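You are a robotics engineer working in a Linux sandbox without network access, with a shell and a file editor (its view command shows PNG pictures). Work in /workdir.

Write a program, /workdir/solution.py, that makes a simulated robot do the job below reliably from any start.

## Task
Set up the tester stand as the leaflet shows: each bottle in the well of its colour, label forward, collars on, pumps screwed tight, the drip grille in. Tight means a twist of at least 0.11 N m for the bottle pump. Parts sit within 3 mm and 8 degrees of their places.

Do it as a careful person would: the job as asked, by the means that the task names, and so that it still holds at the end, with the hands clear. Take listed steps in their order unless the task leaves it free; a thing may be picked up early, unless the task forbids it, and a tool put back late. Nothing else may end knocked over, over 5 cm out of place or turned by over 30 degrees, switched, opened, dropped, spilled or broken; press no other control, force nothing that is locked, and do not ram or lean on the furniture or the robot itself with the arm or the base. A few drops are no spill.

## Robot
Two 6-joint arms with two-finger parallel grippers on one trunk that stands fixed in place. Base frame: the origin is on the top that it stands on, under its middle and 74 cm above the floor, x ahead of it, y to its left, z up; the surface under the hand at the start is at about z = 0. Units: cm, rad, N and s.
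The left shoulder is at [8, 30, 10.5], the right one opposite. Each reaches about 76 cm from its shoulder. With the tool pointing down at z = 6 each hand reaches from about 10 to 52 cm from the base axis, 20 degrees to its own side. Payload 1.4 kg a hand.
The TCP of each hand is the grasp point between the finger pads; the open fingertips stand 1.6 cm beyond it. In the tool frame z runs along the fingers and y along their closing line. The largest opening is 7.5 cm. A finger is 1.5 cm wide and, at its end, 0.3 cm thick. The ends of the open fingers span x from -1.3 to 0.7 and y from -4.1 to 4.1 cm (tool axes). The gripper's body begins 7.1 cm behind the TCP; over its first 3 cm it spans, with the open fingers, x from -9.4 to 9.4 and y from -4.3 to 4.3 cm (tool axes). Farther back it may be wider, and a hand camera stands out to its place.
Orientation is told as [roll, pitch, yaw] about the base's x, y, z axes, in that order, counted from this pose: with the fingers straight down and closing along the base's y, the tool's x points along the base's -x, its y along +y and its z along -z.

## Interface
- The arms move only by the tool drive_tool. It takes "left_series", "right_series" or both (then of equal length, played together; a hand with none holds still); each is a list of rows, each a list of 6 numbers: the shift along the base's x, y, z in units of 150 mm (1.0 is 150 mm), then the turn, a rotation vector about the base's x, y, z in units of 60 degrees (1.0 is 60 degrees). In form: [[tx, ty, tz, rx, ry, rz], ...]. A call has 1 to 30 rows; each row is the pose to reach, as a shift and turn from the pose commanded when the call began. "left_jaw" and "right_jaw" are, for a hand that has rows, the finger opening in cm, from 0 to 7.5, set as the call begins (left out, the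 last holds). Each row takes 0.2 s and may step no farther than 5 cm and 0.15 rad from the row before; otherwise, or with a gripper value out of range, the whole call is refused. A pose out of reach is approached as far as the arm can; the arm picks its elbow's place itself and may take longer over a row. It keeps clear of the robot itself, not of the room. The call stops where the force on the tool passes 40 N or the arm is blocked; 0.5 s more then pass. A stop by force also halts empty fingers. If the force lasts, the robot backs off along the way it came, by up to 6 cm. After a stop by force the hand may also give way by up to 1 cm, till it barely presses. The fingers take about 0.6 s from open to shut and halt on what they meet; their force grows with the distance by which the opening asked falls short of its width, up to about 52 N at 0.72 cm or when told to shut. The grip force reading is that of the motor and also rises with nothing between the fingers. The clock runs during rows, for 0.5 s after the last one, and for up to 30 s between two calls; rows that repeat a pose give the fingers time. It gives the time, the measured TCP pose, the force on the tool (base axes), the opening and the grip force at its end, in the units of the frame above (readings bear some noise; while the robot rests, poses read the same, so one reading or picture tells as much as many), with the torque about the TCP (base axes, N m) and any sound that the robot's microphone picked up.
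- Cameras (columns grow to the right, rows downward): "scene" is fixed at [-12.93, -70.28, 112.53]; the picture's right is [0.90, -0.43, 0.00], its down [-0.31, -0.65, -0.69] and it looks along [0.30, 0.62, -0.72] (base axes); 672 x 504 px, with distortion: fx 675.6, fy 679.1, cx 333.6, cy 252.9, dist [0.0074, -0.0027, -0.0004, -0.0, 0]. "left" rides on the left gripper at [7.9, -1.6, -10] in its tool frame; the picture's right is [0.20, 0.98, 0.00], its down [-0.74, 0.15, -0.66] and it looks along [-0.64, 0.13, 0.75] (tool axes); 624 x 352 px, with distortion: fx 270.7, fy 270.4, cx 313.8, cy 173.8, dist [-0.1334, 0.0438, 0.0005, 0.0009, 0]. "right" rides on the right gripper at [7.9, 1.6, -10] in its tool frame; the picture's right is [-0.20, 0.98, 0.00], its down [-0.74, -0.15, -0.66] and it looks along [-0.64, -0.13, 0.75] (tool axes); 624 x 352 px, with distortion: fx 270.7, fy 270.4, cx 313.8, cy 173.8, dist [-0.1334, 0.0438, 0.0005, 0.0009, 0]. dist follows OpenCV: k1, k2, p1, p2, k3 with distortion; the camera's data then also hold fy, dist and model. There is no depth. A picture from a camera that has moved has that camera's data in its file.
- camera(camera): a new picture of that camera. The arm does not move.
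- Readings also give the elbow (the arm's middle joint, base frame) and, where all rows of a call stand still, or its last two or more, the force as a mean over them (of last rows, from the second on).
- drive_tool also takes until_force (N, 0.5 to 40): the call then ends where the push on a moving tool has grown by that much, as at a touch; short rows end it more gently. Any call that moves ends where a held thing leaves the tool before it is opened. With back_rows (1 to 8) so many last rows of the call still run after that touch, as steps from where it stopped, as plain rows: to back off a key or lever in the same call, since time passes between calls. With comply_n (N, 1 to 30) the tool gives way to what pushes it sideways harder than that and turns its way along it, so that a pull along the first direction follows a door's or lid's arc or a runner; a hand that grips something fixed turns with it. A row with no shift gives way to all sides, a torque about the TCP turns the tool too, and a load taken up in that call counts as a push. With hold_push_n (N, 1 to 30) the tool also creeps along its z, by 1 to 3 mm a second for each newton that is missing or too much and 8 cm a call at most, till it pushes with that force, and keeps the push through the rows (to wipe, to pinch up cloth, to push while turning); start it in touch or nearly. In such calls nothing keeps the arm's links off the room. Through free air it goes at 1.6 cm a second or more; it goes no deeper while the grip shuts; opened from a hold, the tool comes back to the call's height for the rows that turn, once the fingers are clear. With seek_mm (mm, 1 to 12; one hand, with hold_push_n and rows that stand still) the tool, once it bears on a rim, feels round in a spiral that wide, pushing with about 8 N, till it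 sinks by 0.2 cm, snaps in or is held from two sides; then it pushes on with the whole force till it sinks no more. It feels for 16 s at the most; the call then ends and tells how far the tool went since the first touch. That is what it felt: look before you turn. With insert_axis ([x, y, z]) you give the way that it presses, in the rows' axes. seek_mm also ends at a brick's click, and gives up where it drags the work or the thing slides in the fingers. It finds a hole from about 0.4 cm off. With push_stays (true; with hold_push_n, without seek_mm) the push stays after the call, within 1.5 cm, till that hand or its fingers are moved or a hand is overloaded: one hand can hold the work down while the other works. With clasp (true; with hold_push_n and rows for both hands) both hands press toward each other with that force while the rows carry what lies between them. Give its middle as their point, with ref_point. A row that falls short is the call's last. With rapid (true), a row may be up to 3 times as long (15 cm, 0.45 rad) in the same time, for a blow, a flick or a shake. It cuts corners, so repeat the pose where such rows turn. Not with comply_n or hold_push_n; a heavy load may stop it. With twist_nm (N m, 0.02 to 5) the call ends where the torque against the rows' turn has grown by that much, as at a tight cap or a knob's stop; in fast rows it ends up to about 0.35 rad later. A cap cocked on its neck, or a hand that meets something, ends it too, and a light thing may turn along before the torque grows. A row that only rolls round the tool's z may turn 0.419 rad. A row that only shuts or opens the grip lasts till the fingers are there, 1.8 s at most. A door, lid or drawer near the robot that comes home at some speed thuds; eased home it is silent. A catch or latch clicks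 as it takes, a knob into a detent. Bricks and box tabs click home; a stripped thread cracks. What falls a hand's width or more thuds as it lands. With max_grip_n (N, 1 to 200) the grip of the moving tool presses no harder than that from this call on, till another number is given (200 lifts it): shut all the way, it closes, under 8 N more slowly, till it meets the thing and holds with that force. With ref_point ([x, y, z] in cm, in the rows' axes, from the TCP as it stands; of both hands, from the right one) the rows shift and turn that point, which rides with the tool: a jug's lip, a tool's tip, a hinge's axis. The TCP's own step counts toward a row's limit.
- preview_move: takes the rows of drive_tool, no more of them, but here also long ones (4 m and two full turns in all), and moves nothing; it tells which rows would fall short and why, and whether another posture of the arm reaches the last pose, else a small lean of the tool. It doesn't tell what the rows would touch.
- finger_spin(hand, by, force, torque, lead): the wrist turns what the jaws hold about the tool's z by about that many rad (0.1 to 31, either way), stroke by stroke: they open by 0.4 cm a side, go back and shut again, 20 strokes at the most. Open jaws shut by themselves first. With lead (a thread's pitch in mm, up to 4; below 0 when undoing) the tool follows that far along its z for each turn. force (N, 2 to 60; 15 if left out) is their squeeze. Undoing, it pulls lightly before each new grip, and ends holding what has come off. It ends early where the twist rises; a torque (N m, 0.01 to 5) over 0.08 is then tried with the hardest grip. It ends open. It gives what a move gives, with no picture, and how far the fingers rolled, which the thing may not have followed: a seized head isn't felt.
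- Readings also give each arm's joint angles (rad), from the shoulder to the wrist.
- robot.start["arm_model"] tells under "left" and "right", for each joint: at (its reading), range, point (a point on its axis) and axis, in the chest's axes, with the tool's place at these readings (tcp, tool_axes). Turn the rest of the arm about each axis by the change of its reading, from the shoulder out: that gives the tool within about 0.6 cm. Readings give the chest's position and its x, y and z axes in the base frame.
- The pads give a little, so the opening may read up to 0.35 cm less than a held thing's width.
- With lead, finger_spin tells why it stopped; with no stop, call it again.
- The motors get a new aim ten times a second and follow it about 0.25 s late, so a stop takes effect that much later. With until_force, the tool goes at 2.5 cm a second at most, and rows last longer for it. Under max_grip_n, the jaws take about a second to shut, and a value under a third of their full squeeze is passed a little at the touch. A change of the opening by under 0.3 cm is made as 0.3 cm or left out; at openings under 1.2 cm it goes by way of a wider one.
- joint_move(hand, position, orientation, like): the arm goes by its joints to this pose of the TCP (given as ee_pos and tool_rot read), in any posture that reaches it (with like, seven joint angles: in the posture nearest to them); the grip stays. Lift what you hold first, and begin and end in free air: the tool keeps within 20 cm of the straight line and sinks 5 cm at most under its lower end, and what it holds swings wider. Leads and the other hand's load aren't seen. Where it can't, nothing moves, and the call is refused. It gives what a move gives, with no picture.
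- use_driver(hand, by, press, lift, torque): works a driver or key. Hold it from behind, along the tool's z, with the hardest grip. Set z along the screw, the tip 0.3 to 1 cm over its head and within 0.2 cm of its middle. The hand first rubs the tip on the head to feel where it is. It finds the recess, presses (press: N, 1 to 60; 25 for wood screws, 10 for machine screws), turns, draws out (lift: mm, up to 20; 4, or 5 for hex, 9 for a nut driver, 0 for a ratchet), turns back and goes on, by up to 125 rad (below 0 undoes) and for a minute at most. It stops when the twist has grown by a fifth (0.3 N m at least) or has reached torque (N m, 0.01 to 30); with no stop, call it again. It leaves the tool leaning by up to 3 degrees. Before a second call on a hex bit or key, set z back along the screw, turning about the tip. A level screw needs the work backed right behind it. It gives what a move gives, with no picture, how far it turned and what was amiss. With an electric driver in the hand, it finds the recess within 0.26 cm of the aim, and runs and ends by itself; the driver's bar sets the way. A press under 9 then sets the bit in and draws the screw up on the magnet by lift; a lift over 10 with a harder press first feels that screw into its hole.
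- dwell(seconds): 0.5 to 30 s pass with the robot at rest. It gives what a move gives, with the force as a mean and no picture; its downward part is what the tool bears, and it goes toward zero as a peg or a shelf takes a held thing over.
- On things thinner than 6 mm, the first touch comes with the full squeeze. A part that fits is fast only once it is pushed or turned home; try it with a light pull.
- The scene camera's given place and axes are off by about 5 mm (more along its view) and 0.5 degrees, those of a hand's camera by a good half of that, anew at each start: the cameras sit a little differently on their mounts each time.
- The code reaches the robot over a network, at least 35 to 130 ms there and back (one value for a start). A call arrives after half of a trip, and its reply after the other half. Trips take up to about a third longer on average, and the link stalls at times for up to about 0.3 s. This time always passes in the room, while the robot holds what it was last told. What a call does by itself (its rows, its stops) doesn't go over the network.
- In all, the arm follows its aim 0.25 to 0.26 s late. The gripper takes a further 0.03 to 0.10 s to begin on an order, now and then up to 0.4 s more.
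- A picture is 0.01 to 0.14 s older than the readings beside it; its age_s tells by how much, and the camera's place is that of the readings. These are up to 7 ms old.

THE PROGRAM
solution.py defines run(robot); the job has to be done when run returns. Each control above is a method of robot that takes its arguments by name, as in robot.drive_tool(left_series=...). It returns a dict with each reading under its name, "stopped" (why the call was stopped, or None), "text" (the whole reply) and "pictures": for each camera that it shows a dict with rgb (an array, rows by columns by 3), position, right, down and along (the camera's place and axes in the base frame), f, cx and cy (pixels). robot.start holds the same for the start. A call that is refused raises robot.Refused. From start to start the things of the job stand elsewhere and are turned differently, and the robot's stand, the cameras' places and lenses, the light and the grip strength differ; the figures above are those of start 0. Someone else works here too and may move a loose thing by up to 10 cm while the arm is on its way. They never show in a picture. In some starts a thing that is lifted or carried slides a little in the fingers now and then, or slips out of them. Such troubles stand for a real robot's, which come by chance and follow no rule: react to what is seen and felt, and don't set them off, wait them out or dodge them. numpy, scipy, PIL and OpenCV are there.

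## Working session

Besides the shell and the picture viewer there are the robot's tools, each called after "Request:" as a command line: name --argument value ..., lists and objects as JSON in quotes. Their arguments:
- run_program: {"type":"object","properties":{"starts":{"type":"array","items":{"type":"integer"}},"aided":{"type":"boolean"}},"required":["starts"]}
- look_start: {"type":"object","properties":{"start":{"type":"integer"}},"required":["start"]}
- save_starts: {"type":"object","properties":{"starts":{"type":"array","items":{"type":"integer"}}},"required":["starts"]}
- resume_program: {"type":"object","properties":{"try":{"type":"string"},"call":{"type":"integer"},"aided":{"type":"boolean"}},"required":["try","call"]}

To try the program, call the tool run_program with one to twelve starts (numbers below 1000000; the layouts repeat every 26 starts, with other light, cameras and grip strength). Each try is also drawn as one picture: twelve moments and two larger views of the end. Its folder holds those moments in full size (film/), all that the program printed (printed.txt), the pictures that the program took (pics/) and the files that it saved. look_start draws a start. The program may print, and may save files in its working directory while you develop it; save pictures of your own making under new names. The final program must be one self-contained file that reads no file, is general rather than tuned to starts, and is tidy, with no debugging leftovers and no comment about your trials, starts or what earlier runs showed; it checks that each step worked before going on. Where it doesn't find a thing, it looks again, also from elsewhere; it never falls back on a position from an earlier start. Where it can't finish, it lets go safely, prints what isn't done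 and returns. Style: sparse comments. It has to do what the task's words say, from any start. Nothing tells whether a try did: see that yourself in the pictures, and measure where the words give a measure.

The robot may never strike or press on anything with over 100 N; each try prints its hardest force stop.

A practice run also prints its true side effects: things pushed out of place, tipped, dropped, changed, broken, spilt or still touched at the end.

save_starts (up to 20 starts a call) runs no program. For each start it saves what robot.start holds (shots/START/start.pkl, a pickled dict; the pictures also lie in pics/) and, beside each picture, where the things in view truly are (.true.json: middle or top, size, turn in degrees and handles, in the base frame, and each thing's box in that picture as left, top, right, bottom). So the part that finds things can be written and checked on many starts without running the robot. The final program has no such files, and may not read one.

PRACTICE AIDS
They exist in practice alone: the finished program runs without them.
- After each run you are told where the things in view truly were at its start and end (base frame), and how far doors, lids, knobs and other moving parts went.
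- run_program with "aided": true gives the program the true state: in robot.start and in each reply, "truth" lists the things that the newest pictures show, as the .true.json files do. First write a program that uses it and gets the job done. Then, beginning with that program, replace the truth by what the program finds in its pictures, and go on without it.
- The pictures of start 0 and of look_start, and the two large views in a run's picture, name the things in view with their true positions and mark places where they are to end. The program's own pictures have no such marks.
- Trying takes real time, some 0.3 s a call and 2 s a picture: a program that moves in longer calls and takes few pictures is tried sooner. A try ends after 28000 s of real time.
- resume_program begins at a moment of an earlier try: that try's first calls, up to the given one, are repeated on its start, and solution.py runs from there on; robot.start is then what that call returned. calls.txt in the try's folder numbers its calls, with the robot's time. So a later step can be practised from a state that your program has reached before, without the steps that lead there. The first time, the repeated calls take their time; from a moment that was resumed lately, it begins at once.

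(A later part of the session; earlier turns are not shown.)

Request:
run_program --starts '[2000,2001,2002,2003,2004,2005,2006,2007,2008,2009,2010,2011]'

```text
start 2000: the program ran to its end; ended at 1030 s after 672 calls; force stops 0; side effects: none; picture: runs/035_start2000/film.png
truly, at the start (base frame, cm): blue tester bottle middle [35.8, 73.6, 5.7], turned -96.0 degrees; tester collar middle [21.7, 5.1, 0.5], turned -101.0 degrees; orange tester bottle middle [43.6, 69.4, 5.7], turned -5.0 degrees; tester collar middle [22.5, 24.7, 0.5], turned -49.0 degrees; green tester bottle middle [25.4, 52.0, 5.7], turned 178.0 degrees; tester collar middle [45.7, 34.3, 0.5], turned -70.0 degrees; pink tester bottle middle [42.9, 52.3, 5.7], turned 132.0 degrees; tester collar middle [40.8, 1.8, 0.5], turned 162.0 degrees; drip grille middle [10.1, 51.7, 0.7], turned 101.0 degrees; bottle pump middle [44.9, 7.2, 1.7], turned 132.0 degrees; bottle pump middle [22.0, 12.3, 1.5], turned -87.0 degrees; bottle pump middle [44.3, -4.8, 1.5], turned 91.0 degrees; bottle pump middle [37.8, -21.5, 1.5], turned -85.0 degrees; leaflet middle [66.4, 14.3, 13.3], turned -90.0 degrees
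truly, at the end (base frame, cm): blue tester bottle middle [36.5, 35.3, 6.5], turned -92.0 degrees; tester collar middle [36.5, 10.7, 10.3], turned -179.0 degrees; orange tester bottle middle [36.5, 27.1, 6.5], turned -91.0 degrees; tester collar middle [36.6, 27.2, 10.3], turned -66.0 degrees; green tester bottle middle [36.5, 18.9, 6.5], turned -92.0 degrees; tester collar middle [36.5, 35.3, 10.3], turned -27.0 degrees; pink tester bottle middle [36.5, 10.7, 6.5], turned -92.0 degrees; tester collar middle [36.5, 19.0, 10.3], turned -92.0 degrees; drip grille middle [30.2, 23.0, 3.3], turned 90.0 degrees; bottle pump middle [37.0, 35.8, 9.3], turned 130.0 degrees; bottle pump middle [37.2, 10.6, 9.3], turned 80.0 degrees; bottle pump middle [36.6, 19.6, 9.3], turned 171.0 degrees; bottle pump middle [36.6, 27.8, 9.3], turned 176.0 degrees; detangler middle [17.5, -70.5, 4.0], turned -80.0 degrees; gift tray middle [31.5, -75.0, 1.8], turned -90.0 degrees; bath foam middle [9.5, -75.5, 4.0], turned -85.0 degrees
the left hand doesn't get to the blue bottle
the pump can't be taken as planned
The tester stand is set up.

start 2001: the program ran to its end; ended at 1197 s after 709 calls; force stops 0; side effects: none; picture: runs/035_start2001/film.png
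truly, at the start (base frame, cm): blue tester bottle middle [38.1, 55.3, 5.7], turned -176.0 degrees; tester collar middle [21.1, 26.1, 0.5], turned 59.0 degrees; orange tester bottle middle [54.9, 50.4, 5.7], turned 167.0 degrees; tester collar middle [47.3, 36.2, 0.5], turned 162.0 degrees; green tester bottle middle [37.2, 62.3, 5.7], turned 148.0 degrees; tester collar middle [18.5, -5.0, 0.5], turned -103.0 degrees; pink tester bottle middle [48.1, 18.1, 5.7], turned 157.0 degrees; tester collar middle [20.8, 16.6, 0.5], turned -60.0 degrees; drip grille middle [11.6, 54.5, 0.7], turned 66.0 degrees; bottle pump middle [38.7, -1.4, 2.2], turned 31.0 degrees; bottle pump middle [21.9, 14.7, 1.5], turned 18.0 degrees; bottle pump middle [24.3, 7.8, 1.5], turned 38.0 degrees; bottle pump middle [27.1, -22.6, 1.5], turned -147.0 degrees; leaflet middle [63.9, 17.8, 13.3], turned -93.0 degrees
truly, at the end (base frame, cm): blue tester bottle middle [36.4, 35.4, 6.5], turned -89.0 degrees; tester collar middle [36.4, 35.4, 10.3], turned 30.0 degrees; orange tester bottle middle [36.5, 27.0, 6.5], turned -90.0 degrees; tester collar middle [36.5, 18.9, 10.3], turned 102.0 degrees; green tester bottle middle [36.5, 18.9, 6.5], turned -90.0 degrees; tester collar middle [36.5, 10.6, 10.3], turned -99.0 degrees; pink tester bottle middle [36.5, 10.6, 6.5], turned -90.0 degrees; tester collar middle [36.4, 27.0, 10.3], turned 16.0 degrees; drip grille middle [30.2, 23.0, 3.3], turned -90.0 degrees; bottle pump middle [38.7, -1.4, 2.2], turned 31.0 degrees; bottle pump middle [38.0, 59.4, 1.5], turned 39.0 degrees; bottle pump middle [24.3, 7.8, 1.5], turned 38.0 degrees; bottle pump middle [53.3, 3.4, 1.9], turned 2.0 degrees; detangler middle [17.5, -70.5, 4.0], turned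 -80.0 degrees; gift tray middle [31.5, -75.0, 1.8], turned -90.0 degrees; bath foam middle [9.5, -75.5, 4.0], turned -85.0 degrees
the fingers closed to 3.6 cm on the orange bottle
the orange bottle has slid in the fingers
the pump lies otherwise than it seemed
the right arm was stopped: stopped in row 2 (right hand): the arm was blocked; the commanded pose is now the measured one
the right arm was stopped: stopped in row 2 (right hand): the arm was blocked; the commanded pose is now the measured one
the right arm was stopped: stopped in row 2 (right hand): the arm was blocked; the commanded pose is now the measured one
the pump is not seen where it was
the pump is not seen where it was
the right arm was stopped: stopped in row 2 (right hand): the arm was blocked; the commanded pose is now the measured one
the right arm was stopped: stopped in row 2 (right hand): the arm was blocked; the commanded pose is now the measured one
the right arm was stopped: stopped in row 2 (right hand): the arm was blocked; the commanded pose is now the measured one
the pump is not seen where it was
the pump is not seen where it was
the pump is not in its seat
no pump can be taken
the spot for the pump is taken
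Not done: 4 pump(s) not in place

start 2002: the program ran to its end; ended at 2035 s after 1604 calls; force stops 0; side effects: none; picture: runs/035_start2002/film.png
truly, at the start (base frame, cm): blue tester bottle middle [31.9, 49.2, 5.7], turned -8.0 degrees; tester collar middle [45.2, 25.1, 0.5], turned 11.0 degrees; orange tester bottle middle [25.4, 53.0, 5.7], turned -94.0 degrees; tester collar middle [46.0, 32.1, 0.5], turned 158.0 degrees; green tester bottle middle [10.7, 65.5, 5.7], turned 29.0 degrees; tester collar middle [14.0, -8.3, 0.5], turned -33.0 degrees; pink tester bottle middle [5.7, 54.3, 5.7], turned 173.0 degrees; tester collar middle [16.8, 14.9, 0.5], turned -101.0 degrees; drip grille middle [21.0, 33.1, 0.7], turned -101.0 degrees; bottle pump middle [47.2, 2.2, 1.5], turned -116.0 degrees; bottle pump middle [41.1, 27.7, 3.8], turned -64.0 degrees; bottle pump middle [17.3, 3.7, 1.5], turned -88.0 degrees; bottle pump middle [28.6, 1.4, 1.5], turned -119.0 degrees; leaflet middle [64.8, 18.8, 13.3], turned -91.0 degrees
truly, at the end (base frame, cm): blue tester bottle middle [36.5, 35.3, 6.5], turned -92.0 degrees; tester collar middle [36.5, 18.8, 10.3], turned 174.0 degrees; orange tester bottle middle [36.5, 27.1, 6.5], turned -92.0 degrees; tester collar middle [36.6, 35.3, 10.3], turned 83.0 degrees; green tester bottle middle [36.5, 18.9, 6.5], turned -92.0 degrees; tester collar middle [36.5, 27.1, 10.3], turned 47.0 degrees; pink tester bottle middle [36.5, 10.7, 6.5], turned -92.0 degrees; tester collar middle [36.5, 10.8, 10.3], turned -176.0 degrees; drip grille middle [30.2, 23.0, 3.3], turned -90.0 degrees; bottle pump middle [36.3, 34.6, 9.3], turned -16.0 degrees; bottle pump middle [36.9, 18.3, 9.3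], turned 29.0 degrees; bottle pump middle [36.8, 11.4, 9.3], turned 155.0 degrees; bottle pump middle [37.2, 27.4, 9.3], turned 114.0 degrees; detangler middle [17.5, -70.5, 4.0], turned -80.0 degrees; gift tray middle [31.5, -75.0, 1.8], turned -90.0 degrees; bath foam middle [9.5, -75.5, 4.0], turned -85.0 degrees
the stand and the colours of its wells can't be made out
the stand and the colours of its wells can't be made out
the collar can't be taken as planned
the pump can't be taken as planned
the right arm was stopped: stopped in row 3 (right hand): the arm was blocked; the commanded pose is now the measured one
the pump doesn't go in
the right arm was stopped: stopped in row 2 (right hand): the arm was blocked; the commanded pose is now the measured one
the right arm was stopped: stopped in row 4 (right hand): the arm was blocked; the commanded pose is now the measured one
the pump doesn't go in
the left arm was stopped: stopped in row 6 (left hand): the held thing left the tool; the commanded pose is now the measured one
the pump has slid in the fingers
the pump is not seen where it was
the pump is not seen where it was
The tester stand is set up.

start 2003: the program ran to its end; ended at 1057 s after 641 calls; force stops 0; side effects: none; picture: runs/035_start2003/film.png
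truly, at the start (base frame, cm): blue tester bottle middle [28.5, 55.7, 5.7], turned -55.0 degrees; tester collar middle [17.5, 29.9, 0.5], turned 56.0 degrees; orange tester bottle middle [15.4, 58.4, 5.7], turned 70.0 degrees; tester collar middle [38.6, 2.5, 0.5], turned -13.0 degrees; green tester bottle middle [43.6, 53.3, 5.7], turned -60.0 degrees; tester collar middle [44.3, 0.3, 0.5], turned 14.0 degrees; pink tester bottle middle [39.3, 61.8, 5.7], turned 78.0 degrees; tester collar middle [17.7, 20.2, 0.5], turned -47.0 degrees; drip grille middle [33.7, 45.9, 0.7], turned -5.0 degrees; bottle pump middle [47.1, 17.9, 1.5], turned -29.0 degrees; bottle pump middle [44.8, 2.0, 1.5], turned 76.0 degrees; bottle pump middle [16.8, 15.4, 1.5], turned 92.0 degrees; bottle pump middle [18.1, -4.2, 1.5], turned 177.0 degrees; leaflet middle [65.4, 13.1, 13.3], turned -90.0 degrees
truly, at the end (base frame, cm): blue tester bottle middle [36.5, 35.3, 6.5], turned -92.0 degrees; tester collar middle [36.5, 35.2, 10.3], turned -110.0 degrees; orange tester bottle middle [36.5, 27.1, 6.5], turned -91.0 degrees; tester collar middle [36.6, 27.1, 10.3], turned 107.0 degrees; green tester bottle middle [36.5, 18.9, 6.5], turned -92.0 degrees; tester collar middle [36.5, 18.9, 10.3], turned 43.0 degrees; pink tester bottle middle [36.5, 10.7, 6.5], turned -92.0 degrees; tester collar middle [36.5, 10.6, 10.3], turned -32.0 degrees; drip grille middle [30.2, 22.9, 3.3], turned -90.0 degrees; bottle pump middle [36.6, 27.8, 9.3], turned 173.0 degrees; bottle pump middle [37.2, 10.7, 9.3], turned 87.0 degrees; bottle pump middle [37.0, 35.8, 9.3], turned 139.0 degrees; bottle pump middle [36.6, 19.6, 9.3], turned 173.0 degrees; detangler middle [17.5, -70.5, 4.0], turned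 -80.0 degrees; gift tray middle [31.5, -75.0, 1.8], turned -90.0 degrees; bath foam middle [9.5, -75.5, 4.0], turned -85.0 degrees
the left hand doesn't get to the pink bottle
the orange bottle is not seen where it was
The tester stand is set up.

start 2004: the program ran to its end; ended at 1258 s after 762 calls; force stops 0; side effects: none; picture: runs/035_start2004/film.png
truly, at the start (base frame, cm): blue tester bottle middle [54.1, 6.3, 5.7], turned -66.0 degrees; tester collar middle [46.3, -28.8, 0.5], turned -115.0 degrees; orange tester bottle middle [25.7, -2.9, 5.7], turned -154.0 degrees; tester collar middle [39.9, -4.0, 0.5], turned 51.0 degrees; green tester bottle middle [19.7, 19.9, 5.7], turned -43.0 degrees; tester collar middle [46.1, -37.3, 0.5], turned 111.0 degrees; pink tester bottle middle [46.5, 12.7, 5.7], turned 84.0 degrees; tester collar middle [18.5, -26.6, 0.5], turned 46.0 degrees; drip grille middle [20.9, 8.0, 0.7], turned -5.0 degrees; bottle pump middle [14.9, -45.2, 1.5], turned -5.0 degrees; bottle pump middle [45.0, -56.4, 1.5], turned 108.0 degrees; bottle pump middle [28.2, -45.1, 1.5], turned -112.0 degrees; leaflet middle [66.0, -32.1, 13.3], turned -90.0 degrees; sealed cotton pads carton middle [68.0, 27.0, 4.5], turned -89.0 degrees; sealed tint gloves carton middle [68.0, 55.0, 4.5], turned -82.0 degrees; small mirror middle [45.5, 67.8, 4.7], turned -110.0 degrees
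truly, at the end (base frame, cm): blue tester bottle middle [36.5, -14.7, 6.5], turned -92.0 degrees; tester collar middle [36.5, -23.0, 10.3], turned -56.0 degrees; orange tester bottle middle [36.5, -22.9, 6.5], turned -92.0 degrees; tester collar middle [36.5, -14.7, 10.3], turned 146.0 degrees; green tester bottle middle [36.5, -31.1, 6.5], turned -90.0 degrees; tester collar middle [36.6, -31.1, 10.3], turned 171.0 degrees; pink tester bottle middle [36.5, -39.3, 6.5], turned -92.0 degrees; tester collar middle [36.5, -39.3, 10.3], turned -167.0 degrees; drip grille middle [30.2, -26.9, 3.3], turned 90.0 degrees; bottle pump middle [36.6, -38.6, 9.3], turned 169.0 degrees; bottle pump middle [36.6, -14.0, 9.3], turned 170.0 degrees; bottle pump middle [37.1, -22.5, 9.3], turned 127.0 degrees; bottle pump middle [36.6, -30.4, 9.3], turned 174.0 degrees
the left arm was stopped: stopped in row 11 (left hand): the held thing left the tool; the commanded pose is now the measured one
the right hand doesn't get to the blue bottle
the blue bottle is not seen where it was
the right arm finds no free way
the right arm finds no free way
the right arm finds no free way
no pump can be taken
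The tester stand is set up.

start 2005: the program ran to its end; ended at 1799 s after 1043 calls; force stops 1, the hardest at 40 N; side effects: none; picture: runs/035_start2005/film.png
truly, at the start (base frame, cm): blue tester bottle middle [12.8, 16.7, 5.7], turned -115.0 degrees; tester collar middle [9.2, 9.6, 0.5], turned -22.0 degrees; orange tester bottle middle [32.2, 12.6, 5.7], turned 130.0 degrees; tester collar middle [50.8, -4.5, 0.5], turned 164.0 degrees; green tester bottle middle [8.4, -4.2, 5.7], turned -100.0 degrees; tester collar middle [54.7, -15.8, 0.5], turned 23.0 degrees; pink tester bottle middle [24.2, 23.5, 5.7], turned 126.0 degrees; tester collar middle [35.6, -24.3, 0.5], turned 151.0 degrees; drip grille middle [-13.0, 18.4, 0.7], turned -31.0 degrees; bottle pump middle [33.4, -35.4, 1.5], turned -131.0 degrees; bottle pump middle [42.0, 9.5, 1.3], turned 27.0 degrees; bottle pump middle [35.5, -26.3, 2.6], turned -122.0 degrees; bottle pump middle [40.9, 7.3, 1.9], turned -172.0 degrees; leaflet middle [49.6, 18.9, 13.3], turned -48.0 degrees; sealed cotton pads carton middle [14.8, 60.1, 4.5], turned -44.0 degrees
truly, at the end (base frame, cm): blue tester bottle middle [22.0, 8.4, 6.5], turned -47.0 degrees; tester collar middle [22.1, 8.5, 10.3], turned -10.0 degrees; orange tester bottle middle [27.9, 2.5, 6.5], turned -46.0 degrees; tester collar middle [33.6, -3.2, 10.3], turned 151.0 degrees; green tester bottle middle [33.6, -3.2, 6.5], turned -47.0 degrees; tester collar middle [39.4, -9.1, 10.3], turned 47.0 degrees; pink tester bottle middle [39.5, -9.1, 6.5], turned -47.0 degrees; tester collar middle [27.9, 2.5, 10.3], turned -166.0 degrees; drip grille middle [26.4, -4.8, 3.3], turned 135.0 degrees;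 bottle pump middle [27.9, 3.2, 9.3], turned 179.0 degrees; bottle pump middle [33.7, -2.5, 9.3], turned 174.0 degrees; bottle pump middle [39.0, -8.5, 9.3], turned -145.0 degrees; bottle pump middle [22.6, 7.9, 9.3], turned 54.0 degrees; sealed cotton pads carton middle [14.8, 60.1, 4.5], turned -44.0 degrees; sealed tint gloves carton middle [-4.9, 79.9, 4.5], turned -37.0 degrees; small mirror middle [-29.9, 73.1, 4.7], turned -65.0 degrees
the left arm finds no free way
the left arm finds no free way
the left arm finds no free way
the left arm finds no free way
the left arm finds no free way
the left arm finds no free way
the left arm finds no free way
the left arm finds no free way
the left arm finds no free way
the left arm finds no free way
the left arm finds no free way
the left arm finds no free way
the right arm finds no free way
the orange bottle has slid in the fingers
the blue bottle lies otherwise than it seemed
no collar can be taken
no pump can be taken
the right arm was stopped: stopped in row 2 (right hand): the force on the tool passed its limit at 40 N (the readings are from after the stop); the commanded pose is now the measured one
the pump is not seen where it was
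the right hand doesn't get to the pump
no pump can be taken
no pump can be taken
no pump can be taken
the fingers closed to 0.0 cm on the pump
The tester stand is set up.

start 2006: the program ran to its end; ended at 1165 s after 725 calls; force stops 0; side effects: none; picture: runs/035_start2006/film.png
truly, at the start (base frame, cm): blue tester bottle middle [41.4, 3.0, 5.7], turned -67.0 degrees; tester collar middle [43.7, -6.6, 0.5], turned -39.0 degrees; orange tester bottle middle [32.9, 16.9, 5.7], turned -69.0 degrees; tester collar middle [24.5, -9.8, 0.5], turned 146.0 degrees; green tester bottle middle [42.1, 14.8, 5.7], turned 31.0 degrees; tester collar middle [16.1, -17.1, 0.5], turned 4.0 degrees; pink tester bottle middle [46.1, -14.1, 5.7], turned 100.0 degrees; tester collar middle [42.9, -66.2, 0.5], turned 141.0 degrees; drip grille middle [15.1, 5.0, 0.7], turned -105.0 degrees; bottle pump middle [18.9, -56.5, 1.5], turned -106.0 degrees; bottle pump middle [20.4, -63.9, 1.5], turned 147.0 degrees; bottle pump middle [18.5, -38.4, 1.5], turned -46.0 degrees; bottle pump middle [20.5, -48.8, 1.5], turned -103.0 degrees; leaflet middle [64.2, -35.6, 13.3], turned -90.0 degrees; sealed cotton pads carton middle [68.0, 27.0, 4.5], turned -89.0 degrees; sealed tint gloves carton middle [68.0, 55.0, 4.5], turned -82.0 degrees
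truly, at the end (base frame, cm): blue tester bottle middle [36.5, -14.7, 6.5], turned -92.0 degrees; tester collar middle [36.4, -31.1, 10.3], turned -30.0 degrees; orange tester bottle middle [36.5, -22.9, 6.5], turned -92.0 degrees; tester collar middle [36.5, -22.9, 10.3], turned -108.0 degrees; green tester bottle middle [36.5, -31.1, 6.5], turned -92.0 degrees; tester collar middle [36.5, -39.3, 10.3], turned -14.0 degrees; pink tester bottle middle [36.5, -39.3, 6.5], turned -92.0 degrees; tester collar middle [36.5, -14.8, 10.3], turned -19.0 degrees; drip grille middle [30.2, -26.9, 3.3], turned 90.0 degrees; bottle pump middle [36.6, -38.6, 9.3], turned 174.0 degrees; bottle pump middle [37.1, -30.7, 9.3], turned 127.0 degrees; bottle pump middle [36.9, -14.1, 9.3], turned 151.0 degrees; bottle pump middle [37.0, -22.3, 9.3], turned 140.0 degrees; leaflet middle [64.4, -35.8, 13.3], turned -91.0 degrees
the right arm was stopped: stopped in row 11 (right hand): the held thing left the tool; the commanded pose is now the measured one
the right arm was stopped: stopped in row 11 (right hand): the held thing left the tool; the commanded pose is now the measured one
no bottle can be taken
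no bottle can be taken
the green bottle is not seen where it was
the right hand doesn't get to the collar
The tester stand is set up.

start 2007: the program ran to its end; ended at 1358 s after 832 calls; force stops 1, the hardest at 40 N; side effects: none; picture: runs/035_start2007/film.png
truly, at the start (base frame, cm): blue tester bottle middle [53.8, 48.6, 5.7], turned 70.0 degrees; tester collar middle [22.7, 7.7, 0.5], turned -66.0 degrees; orange tester bottle middle [49.0, 38.0, 5.7], turned 66.0 degrees; tester collar middle [16.4, 13.4, 0.5], turned 84.0 degrees; green tester bottle middle [33.1, 37.5, 5.7], turned 111.0 degrees; tester collar middle [48.5, -1.4, 0.5], turned -86.0 degrees; pink tester bottle middle [47.9, 8.9, 5.7], turned 145.0 degrees; tester collar middle [12.2, 3.3, 0.5], turned 73.0 degrees; drip grille middle [16.2, 47.1, 0.7], turned -98.0 degrees; bottle pump middle [36.1, -2.5, 4.3], turned 23.0 degrees; bottle pump middle [19.2, -16.5, 1.5], turned 97.0 degrees; bottle pump middle [49.1, 30.0, 1.6], turned 4.0 degrees; bottle pump middle [16.5, -8.4, 1.5], turned -123.0 degrees; leaflet middle [64.8, 1.3, 13.3], turned -86.0 degrees
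truly, at the end (base frame, cm): blue tester bottle middle [36.5, 25.3, 6.5], turned -92.0 degrees; tester collar middle [36.6, 0.7, 10.3], turned 39.0 degrees; orange tester bottle middle [36.5, 17.1, 6.5], turned -92.0 degrees; tester collar middle [36.5, 8.8, 10.3], turned 109.0 degrees; green tester bottle middle [36.5, 8.9, 6.5], turned -92.0 degrees; tester collar middle [36.5, 17.1, 10.3], turned -90.0 degrees; pink tester bottle middle [36.6, 0.7, 6.5], turned -90.0 degrees; tester collar middle [36.5, 25.3, 10.3], turned 174.0 degrees; drip grille middle [30.2, 13.0, 3.3], turned 90.0 degrees; bottle pump middle [36.8, 17.8, 9.3], turned 157.0 degrees; bottle pump middle [37.2, 25.4, 9.3], turned 101.0 degrees; bottle pump middle [37.1, 1.2, 9.3], turned 132.0 degrees; bottle pump middle [36.5, 9.6, 9.3], turned 179.0 degrees; detangler middle [17.5, -80.5, 4.0], turned -80.0 degrees; gift tray middle [31.5, -85.0, 1.8], turned -90.0 degrees; bath foam middle [9.5, -85.5, 4.0], turned -85.0 degrees
the left arm was stopped: stopped in row 3 (left hand): the held thing left the tool; the commanded pose is now the measured one
the grille is not in its seat
the grille is not in its seat
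the grille is not in its seat
the left fingers were stopped
the pump can't be taken as planned
the pump is not seen where it was
no bottle can be taken
the collar can't be taken as planned
the collar is not seen where it was
the left arm was stopped: stopped in row 30 (left hand): the held thing left the tool; the commanded pose is now the measured one
the fingers closed to 4.0 cm on the pump
The tester stand is set up.

start 2008: the program ran to its end; ended at 1112 s after 733 calls; force stops 0; side effects: none; picture: runs/035_start2008/film.png
truly, at the start (base frame, cm): blue tester bottle middle [64.7, 15.7, 5.7], turned -126.0 degrees; tester collar middle [24.4, 40.0, 0.5], turned 91.0 degrees; orange tester bottle middle [62.8, 43.2, 5.7], turned 72.0 degrees; tester collar middle [15.3, 24.4, 0.5], turned -2.0 degrees; green tester bottle middle [66.9, 36.3, 5.7], turned 6.0 degrees; tester collar middle [38.2, -1.2, 0.5], turned 159.0 degrees; pink tester bottle middle [30.9, 33.6, 5.7], turned -124.0 degrees; tester collar middle [8.7, 11.9, 0.5], turned -22.0 degrees; drip grille middle [53.3, 50.3, 0.7], turned -155.0 degrees; bottle pump middle [41.6, 3.8, 1.5], turned 105.0 degrees; bottle pump middle [53.9, 7.5, 1.6], turned -29.0 degrees; bottle pump middle [28.6, 14.6, 1.5], turned -81.0 degrees; bottle pump middle [13.4, 12.1, 1.5], turned 103.0 degrees; leaflet middle [56.3, -12.8, 13.3], turned -126.0 degrees
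truly, at the end (base frame, cm): blue tester bottle middle [50.8, 20.3, 6.5], turned -137.0 degrees; tester collar middle [39.2, 8.8, 10.3], turned 162.0 degrees; orange tester bottle middle [45.0, 14.5, 6.5], turned -137.0 degrees; tester collar middle [44.9, 14.5, 10.3], turned -125.0 degrees; green tester bottle middle [39.2, 8.8, 6.5], turned -137.0 degrees; tester collar middle [50.8, 20.4, 10.3], turned 33.0 degrees; pink tester bottle middle [33.4, 3.0, 6.5], turned -137.0 degrees; tester collar middle [33.4, 3.0, 10.3], turned -11.0 degrees; drip grille middle [37.6, 16.2, 3.3], turned -135.0 degrees; bottle pump middle [39.9, 9.0, 9.3], turned 108.0 degrees; bottle pump middle [34.0, 3.4, 9.3], turned 127.0 degrees; bottle pump middle [45.6, 14.8, 9.3], turned 112.0 degrees; bottle pump middle [51.4, 20.6, 9.3], turned 110.0 degrees; gift tray middle [-30.8, -54.1, 1.8], turned -135.0 degrees
the left hand doesn't get to the green bottle
The tester stand is set up.

start 2009: the program ran to its end; ended at 1190 s after 745 calls; force stops 0; side effects: none; picture: runs/035_start2009/film.png
truly, at the start (base frame, cm): blue tester bottle middle [69.5, 35.6, 5.7], turned -48.0 degrees; tester collar middle [58.7, 30.9, 0.5], turned -105.0 degrees; orange tester bottle middle [33.0, 19.9, 5.7], turned 104.0 degrees; tester collar middle [14.0, 17.6, 0.5], turned -125.0 degrees; green tester bottle middle [61.9, 18.3, 5.7], turned -58.0 degrees; tester collar middle [56.2, 9.1, 0.5], turned -34.0 degrees; pink tester bottle middle [66.7, 28.1, 5.7], turned -168.0 degrees; drip grille middle [43.2, 43.7, 0.7], turned 74.0 degrees; bottle pump middle [35.9, -9.3, 1.5], turned -29.0 degrees; bottle pump middle [26.4, 11.9, 1.5], turned -79.0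 degrees; bottle pump middle [24.5, 4.0, 1.5], turned -7.0 degrees; bottle pump middle [33.4, -4.1, 1.2], turned -51.0 degrees; leaflet middle [57.5, -11.1, 13.3], turned -135.0 degrees
truly, at the end (base frame, cm): blue tester bottle middle [50.8, 20.4, 6.5], turned -137.0 degrees; tester collar middle [45.0, 14.6, 10.3], turned -76.0 degrees; orange tester bottle middle [45.0, 14.6, 6.5], turned -137.0 degrees; tester collar middle [39.1, 8.8, 10.3], turned 36.0 degrees; green tester bottle middle [39.2, 8.8, 6.5], turned -137.0 degrees; tester collar middle [33.4, 3.0, 10.3], turned -94.0 degrees; pink tester bottle middle [33.4, 3.0, 6.5], turned -136.0 degrees; tester collar middle [50.8, 20.5, 10.3], turned -154.0 degrees; drip grille middle [37.6, 16.1, 3.3], turned 45.0 degrees; bottle pump middle [34.0, 3.4, 9.3], turned 130.0 degrees; bottle pump middle [45.6, 14.8, 9.3], turned 112.0 degrees; bottle pump middle [51.5, 20.6, 9.3], turned 109.0 degrees; bottle pump middle [38.5, 8.9, 9.3], turned -105.0 degrees; gift tray middle [-30.8, -54.1, 1.8], turned -135.0 degrees
the left hand doesn't get to the green bottle
no collar can be taken
the right hand can't turn the pump
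The tester stand is set up.

start 2010: the program ran to its end; ended at 1352 s after 797 calls; force stops 0; side effects: none; picture: runs/035_start2010/film.png
truly, at the start (base frame, cm): blue tester bottle middle [57.7, 30.9, 5.7], turned -41.0 degrees; tester collar middle [25.1, 0.7, 0.5], turned 82.0 degrees; tester collar middle [22.0, -28.8, 0.5], turned -166.0 degrees; green tester bottle middle [46.9, 6.0, 5.7], turned -121.0 degrees; tester collar middle [12.2, 6.2, 0.5], turned -158.0 degrees; pink tester bottle middle [18.2, 19.1, 5.7], turned -147.0 degrees; tester collar middle [12.1, -4.5, 0.5], turned 46.0 degrees; drip grille middle [35.3, 32.2, 0.7], turned -76.0 degrees; bottle pump middle [15.3, -14.6, 1.5], turned 111.0 degrees; bottle pump middle [27.4, -23.4, 1.5], turned -14.0 degrees; bottle pump middle [43.3, -39.3, 1.5], turned -122.0 degrees; bottle pump middle [31.6, -27.9, 1.5], turned 100.0 degrees; sealed cotton pads carton middle [68.0, 47.0, 4.5], turned -89.0 degrees; leaflet middle [63.0, -3.1, 13.3], turned -84.0 degrees
truly, at the end (base frame, cm): blue tester bottle middle [36.5, 5.3, 6.5], turned -92.0 degrees; tester collar middle [36.5, -2.9, 10.3], turned 7.0 degrees; orange tester bottle middle [36.5, -2.9, 6.5], turned -92.0 degrees; tester collar middle [36.4, -11.1, 10.3], turned -61.0 degrees; green tester bottle middle [36.5, -11.1, 6.5], turned -90.0 degrees; tester collar middle [36.6, 5.3, 10.3], turned 157.0 degrees; pink tester bottle middle [36.5, -19.3, 6.5], turned -92.0 degrees; tester collar middle [36.6, -19.3, 10.3], turned -91.0 degrees; drip grille middle [30.2, -7.0, 3.3], turned -90.0 degrees; bottle pump middle [36.6, 6.0, 9.3], turned 170.0 degrees; bottle pump middle [37.1,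 -2.5, 9.3], turned 129.0 degrees; bottle pump middle [36.7, -10.4, 9.3], turned 165.0 degrees; bottle pump middle [36.9, -18.7, 9.3], turned 144.0 degrees
the pink bottle has slid in the fingers
the orange bottle is not seen where it was
the collar can't be taken as planned
no collar can be taken
no pump can be taken
the right arm was stopped: stopped in row 4 (right hand): the held thing left the tool; the commanded pose is now the measured one
The tester stand is set up.

start 2011: the program ran to its end; ended at 1236 s after 775 calls; force stops 0; side effects: none; picture: runs/035_start2011/film.png
truly, at the start (base frame, cm): blue tester bottle middle [33.7, 31.7, 5.7], turned -121.0 degrees; tester collar middle [48.5, -11.7, 0.5], turned -79.0 degrees; orange tester bottle middle [46.2, 11.2, 5.7], turned -59.0 degrees; tester collar middle [45.2, -1.2, 0.5], turned -32.0 degrees; green tester bottle middle [32.2, 11.3, 5.7], turned 102.0 degrees; tester collar middle [38.4, -35.5, 0.5], turned 78.0 degrees; pink tester bottle middle [42.1, -9.4, 5.7], turned -98.0 degrees; tester collar middle [18.3, -35.8, 0.5], turned -6.0 degrees; drip grille middle [18.3, 10.6, 0.7], turned 68.0 degrees; bottle pump middle [21.3, -24.1, 1.5], turned 149.0 degrees; bottle pump middle [23.2, -35.4, 1.5], turned -142.0 degrees; bottle pump middle [47.2, -47.3, 1.5], turned -63.0 degrees; bottle pump middle [32.0, -39.2, 1.9], turned -63.0 degrees; leaflet middle [63.7, -26.1, 13.3], turned -90.0 degrees; sealed cotton pads carton middle [68.0, 37.0, 4.5], turned -89.0 degrees
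truly, at the end (base frame, cm): blue tester bottle middle [36.5, -4.7, 6.5], turned -92.0 degrees; tester collar middle [36.5, -21.0, 10.3], turned -94.0 degrees; orange tester bottle middle [36.5, -12.9, 6.5], turned -92.0 degrees; tester collar middle [36.5, -29.3, 10.3], turned -34.0 degrees; green tester bottle middle [36.5, -21.1, 6.5], turned -92.0 degrees; tester collar middle [36.4, -4.7, 10.3], turned -139.0 degrees; pink tester bottle middle [36.5, -29.3, 6.5], turned -92.0 degrees; tester collar middle [36.5, -12.9, 10.3], turned 11.0 degrees; drip grille middle [30.2, -17.0, 3.3], turned 90.0 degrees; bottle pump middle [36.5, -4.0, 9.3], turned 178.0 degrees; bottle pump middle [37.1, -20.7, 9.3], turned 128.0 degrees; bottle pump middle [36.4, -28.6, 9.3], turned -172.0 degrees; bottle pump middle [37.2, -12.6, 9.3], turned 116.0 degrees
no collar can be taken
the right hand doesn't get to the collar
no collar can be taken
no collar can be taken
the pump is not seen where it was
the pump has slid in the fingers
the right arm finds no free way
the right arm finds no free way
The tester stand is set up.
```

View /workdir/runs/035_start2001/film.png

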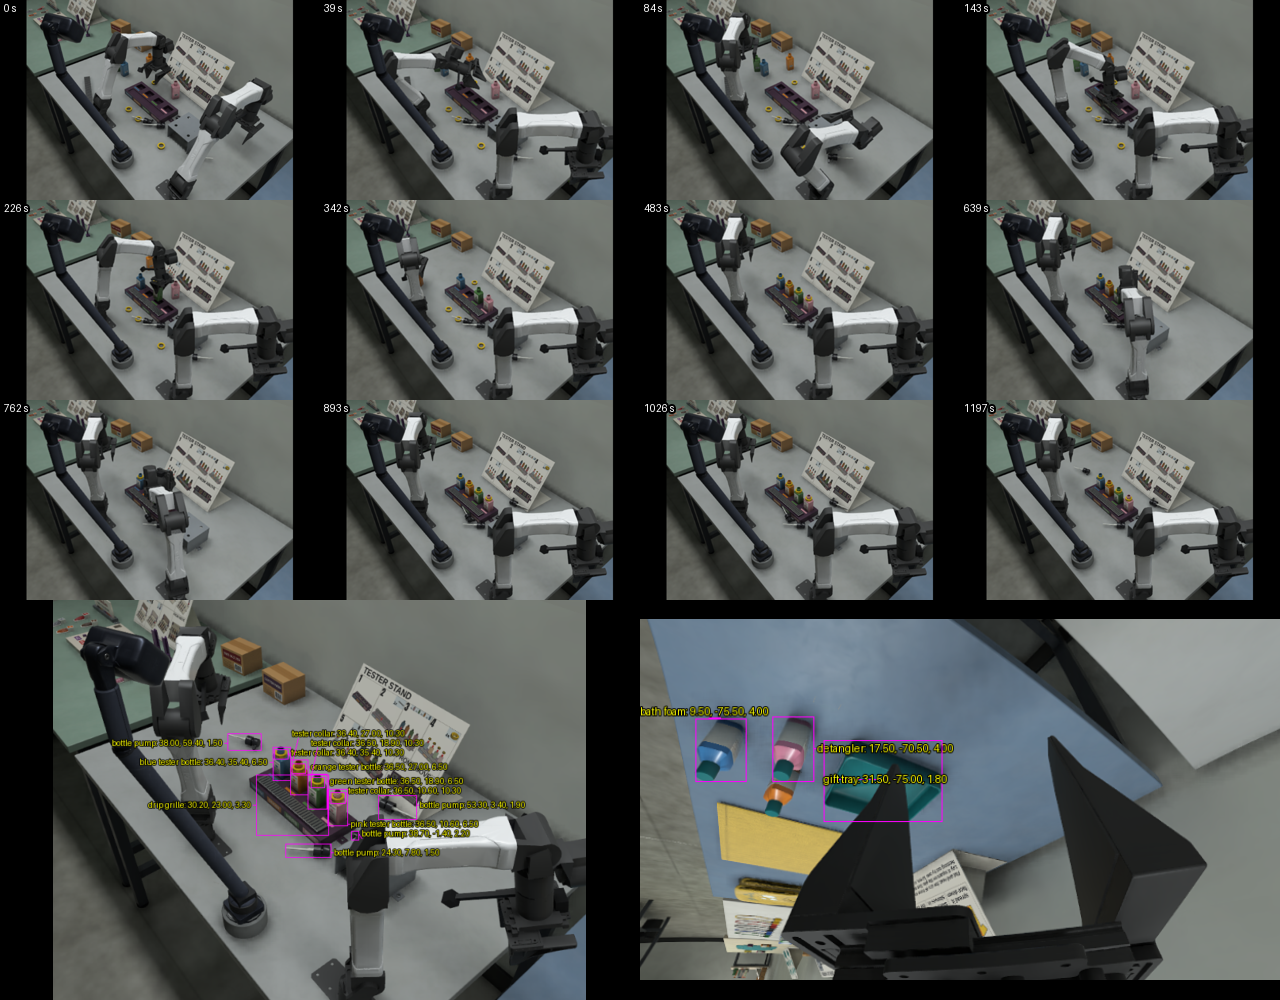

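```bash
cd /workdir/runs/035_start2001; ls; ls pics | wc -l; wc -l calls.txt; sed -n 1,6p calls.txt | cut -c1-300; cat printed.txt | head -30 | cut -c1-160; grep -n -i "block" calls.txt | cut -c1-260 | head
```

```text
calls.txt
film
film.png
pics
printed.txt
solution.py
464
709 calls.txt
1 1.7 s drive_tool
2 3.1 s drive_tool
3 5.3 s drive_tool
4 7.5 s drive_tool
5 7.6 s camera
6 8.1 s camera
the fingers closed to 3.6 cm on the orange bottle
the orange bottle has slid in the fingers
the pump lies otherwise than it seemed
the right arm was stopped: stopped in row 2 (right hand): the arm was blocked; the commanded pose is now the measured one
the right arm was stopped: stopped in row 2 (right hand): the arm was blocked; the commanded pose is now the measured one
the right arm was stopped: stopped in row 2 (right hand): the arm was blocked; the commanded pose is now the measured one
the pump is not seen where it was
the pump is not seen where it was
the right arm was stopped: stopped in row 2 (right hand): the arm was blocked; the commanded pose is now the measured one
the right arm was stopped: stopped in row 2 (right hand): the arm was blocked; the commanded pose is now the measured one
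the right arm was stopped: stopped in row 2 (right hand): the arm was blocked; the commanded pose is now the measured one
the pump is not seen where it was
the pump is not seen where it was
the pump is not in its seat
no pump can be taken
the spot for the pump is taken
Not done: 4 pump(s) not in place
```

```bash
cd /workdir/runs/035_start2001; awk '$2>540 && $2<1200' calls.txt | awk '{printf "%s:%s:%s ", $1,int($2),substr($4,1,3)}' | fold -w 200 | head -40; ls pics | sed -n 230,470p | grep -v json | tr '\n' ' '; cat /workdir/dev/lib.py
```

```text
355:540:dri 356:540:cam 357:541:dri 358:542:cam 359:543:dri 360:544:dri 361:546:dri 362:547:dri 363:549:dri 364:550:dri 365:550:cam 366:551:dri 367:551:cam 368:553:dri 369:554:dri 370:556:dri 371:560:
dri 372:561:cam 373:562:dri 374:564:dri 375:565:dri 376:566:dri 377:567:dri 378:568:dri 379:569:cam 380:576:dri 381:576:cam 382:581:dri 383:581:cam 384:590:dri 385:590:cam 386:598:dri 387:599:cam 388:
606:dri 389:606:cam 390:609:dri 391:609:cam 392:619:dri 393:624:dri 394:624:cam 395:625:dri 396:626:cam 397:627:dri 398:629:dri 399:630:dri 400:630:cam 401:634:dri 402:634:cam 403:636:dri 404:636:cam 
405:637:dri 406:637:cam 407:638:dri 408:640:dri 409:641:dri 410:643:dri 411:644:dri 412:644:cam 413:645:dri 414:645:cam 415:646:dri 416:646:cam 417:648:dri 418:649:dri 419:651:dri 420:652:dri 421:654:
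dri 422:659:dri 423:659:cam 424:663:dri 425:664:dri 426:666:dri 427:667:dri 428:668:dri 429:669:dri 430:669:cam 431:678:dri 432:684:dri 433:684:cam 434:690:dri 435:690:cam 436:697:dri 437:697:cam 438:
709:dri 439:715:dri 440:715:cam 441:722:dri 442:722:cam 443:729:dri 444:729:cam 445:742:dri 446:748:dri 447:748:cam 448:752:dri 449:752:cam 450:754:dri 451:755:dri 452:757:dri 453:757:cam 454:762:dri 
455:762:cam 456:763:dri 457:763:cam 458:764:dri 459:765:dri 460:766:dri 461:766:cam 462:767:dri 463:769:dri 464:770:dri 465:771:dri 466:772:dri 467:772:cam 468:774:dri 469:775:dri 470:776:dri 471:778:
dri 472:779:dri 473:779:cam 474:780:dri 475:780:cam 476:781:dri 477:783:dri 478:784:dri 479:785:dri 480:786:dri 481:787:cam 482:788:dri 483:789:dri 484:789:cam 485:790:dri 486:791:dri 487:792:dri 488:
793:dri 489:793:cam 490:794:dri 491:795:dri 492:796:dri 493:797:dri 494:798:cam 495:799:dri 496:800:dri 497:802:dri 498:803:dri 499:804:dri 500:804:cam 501:805:dri 502:806:dri 503:806:cam 504:808:dri 
505:809:dri 506:810:dri 507:812:dri 508:812:cam 509:814:dri 510:815:dri 511:816:dri 512:817:dri 513:817:cam 514:818:dri 515:819:dri 516:820:dri 517:821:dri 518:821:cam 519:822:dri 520:823:dri 521:824:
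dri 522:825:dri 523:825:cam 524:827:dri 525:828:dri 526:829:dri 527:830:dri 528:831:dri 529:832:dri 530:833:dri 531:834:dri 532:835:cam 533:836:dri 534:837:dri 535:838:dri 536:839:dri 537:839:cam 538:
840:dri 539:841:dri 540:842:dri 541:843:dri 542:843:cam 543:844:dri 544:845:dri 545:846:dri 546:847:dri 547:848:cam 548:849:dri 549:850:dri 550:851:dri 551:852:dri 552:853:dri 553:854:dri 554:855:dri 
555:856:dri 556:856:cam 557:858:dri 558:859:dri 559:860:dri 560:861:dri 561:861:cam 562:862:dri 563:863:dri 564:864:dri 565:865:dri 566:865:cam 567:867:dri 568:868:dri 569:869:dri 570:869:cam 571:871:
dri 572:872:dri 573:873:dri 574:873:cam 575:879:dri 576:879:cam 577:884:dri 578:887:dri 579:888:cam 580:893:dri 581:893:cam 582:896:dri 583:897:cam 584:901:dri 585:901:cam 586:906:dri 587:907:cam 588:
910:dri 589:910:cam 590:914:dri 591:920:dri 592:920:cam 593:923:dri 594:923:cam 595:934:dri 596:934:cam 597:941:dri 598:941:cam 599:947:dri 600:950:dri 601:950:cam 602:953:dri 603:953:cam 604:958:dri 
605:958:cam 606:962:dri 607:962:cam 608:969:dri 609:969:cam 610:973:dri 611:973:cam 612:976:dri 613:977:cam 614:982:dri 615:982:cam 616:985:dri 617:985:cam 618:987:dri 619:987:cam 620:992:dri 621:992:
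cam 622:996:dri 623:997:cam 624:999:dri 625:999:cam 626:1004:dri 627:1005:cam 628:1008:dri 629:1009:cam 630:1010:dri 631:1010:cam 632:1015:dri 633:1015:cam 634:1020:dri 635:1020:cam 636:1025:dri 637:1
025:cam 638:1028:dri 639:1028:cam 640:1032:dri 641:1032:cam 642:1038:dri 643:1038:cam 644:1044:dri 645:1044:cam 646:1049:dri 647:1049:cam 648:1054:dri 649:1055:cam 650:1075:dri 651:1078:dri 652:1078:c
am 653:1081:dri 654:1081:cam 655:1083:dri 656:1084:dri 657:1085:dri 658:1087:dri 659:1087:cam 660:1094:dri 661:1099:dri 662:1099:cam 663:1105:dri 664:1105:cam 665:1109:dri 666:1110:dri 667:1111:dri 66
8:1112:dri 669:1113:dri 670:1115:dri 671:1115:cam 672:1119:dri 673:1119:cam 674:1122:dri 675:1122:cam 676:1125:dri 677:1128:dri 678:1128:cam 679:1133:dri 680:1135:dri 681:1135:cam 682:1138:dri 683:113
9:cam 684:1143:dri 685:1144:cam 686:1147:dri 687:1147:cam 688:1162:dri 689:1167:dri 690:1167:cam 691:1169:dri 692:1169:cam 693:1171:dri 694:1172:dri 695:1173:dri 696:1175:dri 697:1175:cam 698:1179:dri
 699:1183:dri 700:1183:cam 701:1185:dri 702:1186:dri 703:1187:dri 704:1189:dri 705:1190:dri 706:1191:dri 707:1192:dri 708:1192:cam 709:1196:dri 374_right.png 377_right.png 384_right.png 386_right.png 388_right.png 390_right.png 395_right.png 397_right.png 399_right.png 406_right.png 408_right.png 413_right.png 421_right.png 423_scene.png 425_right.png 427_right.png 429_right.png 431_scene.png 433_left.png 436_right.png 438_right.png 442_right.png 444_right.png 446_right.png 448_right.png 455_right.png 457_right.png 459_right.png 466_right.png 473_right.png 477_left.png 479_scene.png 481_left.png 484_right.png 486_scene.png 488_left.png 491_right.png 493_right.png 497_right.png 500_right.png 502_right.png 506_right.png 512_right.png 518_right.png 520_right.png 526_right.png 529_right.png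 534_right.png 539_right.png 546_right.png 549_right.png 554_right.png 559_right.png 564_right.png 569_right.png 578_right.png 583_right.png 588_right.png 594_right.png 603_right.png 608_right.png 613_right.png 617_right.png 621_right.png 623_right.png 626_right.png 629_scene.png 631_left.png 633_left.png 635_left.png 637_left.png 640_right.png 642_right.png 644_right.png 647_right.png 650_left.png 652_left.png 654_left.png 656_left.png 658_left.png 660_left.png 662_left.png 664_left.png 666_left.png 668_left.png 671_left.png 673_left.png 675_left.png 677_left.png 679_left.png 681_left.png 683_left.png 685_left.png 687_scene.png 689_left.png 691_left.png 693_left.png 695_left.png 697_left.png 699_left.png 702_left.png 705_left.png 710_left.png 713_left.png 715_left.png 722_left.png 724_scene.png 726_left.png 729_right.png 732_left.png 734_left.png 736_left.png 738_left.png 741_left.png 743_left.png 748_left.png 752_left.png 760_left.png from u import *
import glob,time
for _f in sorted(glob.glob('/workdir/dev/p[0-9a-c].py')): exec(compile(open(_f).read(),_f,'exec'))
def rd(o,h): return pose(o[h+'_ee_pos'],Rotation.from_euler('xyz',o[h+'_tool_rot']).as_matrix()@TOOL_DOWN)
def overlay(pic,draw,T,im=None,k=1,box=(0,0),col=(255,0,0)):
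    e=Edges(pic,inv(pic.pose)@T); draw(e)
    for _,P,_,_ in e.parts:
        for p in e.pixels(P): cv2.circle(im,(int(round((p[0]-box[0])*k)),int(round((p[1]-box[1])*k))),1 if k>2.5 else 0,col,-1)
    return im
def crop(pic,P,r,k,items=(),gain=1.3,flip=True):
    c=pic.project([P])[0].round().astype(int); box=(c[0]-r,c[1]-r,c[0]+r,c[1]+r); im=zoom(pic.raw,box,k,0,gain)
    for d,T in items: overlay(pic,d,T,im,k,box)
    return im[::-1,::-1].copy() if flip and pic.raw.shape[0]==352 else im
def tile(L,n): return vcat([hcat(L[i:i+n]) for i in range(0,len(L),n)])
def unpack(d):
    p=Picture.__new__(Picture); p.__dict__.update(d); p.masks={}; return p
def shapefit(make,p0,insts,spread,steps=None,iters=4):
    """insts: list of [T, pics]"""
    K=list(p0); x=np.array([p0[k] for k in K],float)
    for it in range(iters):
        H=np.eye(len(K))/.3**2; g=np.zeros(len(K)); Q=[]
        for I in insts:
            draw=make(dict(zip(K,x))); f=Fit(draw,I[0],I[1],spread,(4,3,2,2) if it else (8,5,3,2)); I[0]=f.pose; Q.append(f.quality)
            Hn=np.zeros((len(K)+6,)*2); gn=np.zeros(len(K)+6)
            for pic in I[1]:
                def pts(xx,T):
                    e=Edges(pic,inv(pic.pose)@T); make(dict(zip(K,xx)))(e); return e
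                e=pts(x,I[0]); F=e.search(3)
                if not F: continue
                P,N,U,w=F; uv=e.pixels(P); r=np.sum((uv-U)*N,1); J=[]
                for k in range(len(K)):
                    e2=pts(x+.02*np.eye(len(K))[k],I[0]); P2=np.concatenate([a[1] for a in e2.parts]); N2=np.concatenate([a[2] for a in e2.parts]); u2=e2.pixels(P2)
                    j=(norm(P[:,None]-P2)+(N@N2.T<.9)*9).argmin(1); J.append(np.clip(np.sum((u2[j]-uv)*unit(N+N2[j]),1)/.02,-30,30)*(norm(P-P2[j])<.3))
                for k in range(6): J.append(np.sum((pic.project(carry(displaced(I[0],1e-3*np.eye(6)[k]),P))-uv)*N,1)/1e-3)
                J=np.array(J).T; W=w/(1+(r/.8)**2); Hn+=J.T@(J*W[:,None]); gn+=J.T@(W*r)
            n=len(K); Hn[n:,n:]+=np.diag(np.array(spread,float)**-2); A=Hn[:n,n:]@np.linalg.inv(Hn[n:,n:]); H+=Hn[:n,:n]-A@Hn[n:,:n]; g+=gn[:n]-A@gn[n:]
        x=x-np.linalg.solve(H,g)
    print({k:round(float(v),3) for k,v in zip(K,x)},'sd',np.sqrt(np.diag(np.linalg.inv(H))),'q',np.round(Q,2))
    return dict(zip(K,x))
def near_pics(P,c,n,h):
    L=[p for p in P if p.camera==h and p.shows(p.project(c+grid([-2,2],[-2,2],[0]))).all()]
    return sorted(L,key=lambda p:norm(p.pose[:3,3]-c))[:n]
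```

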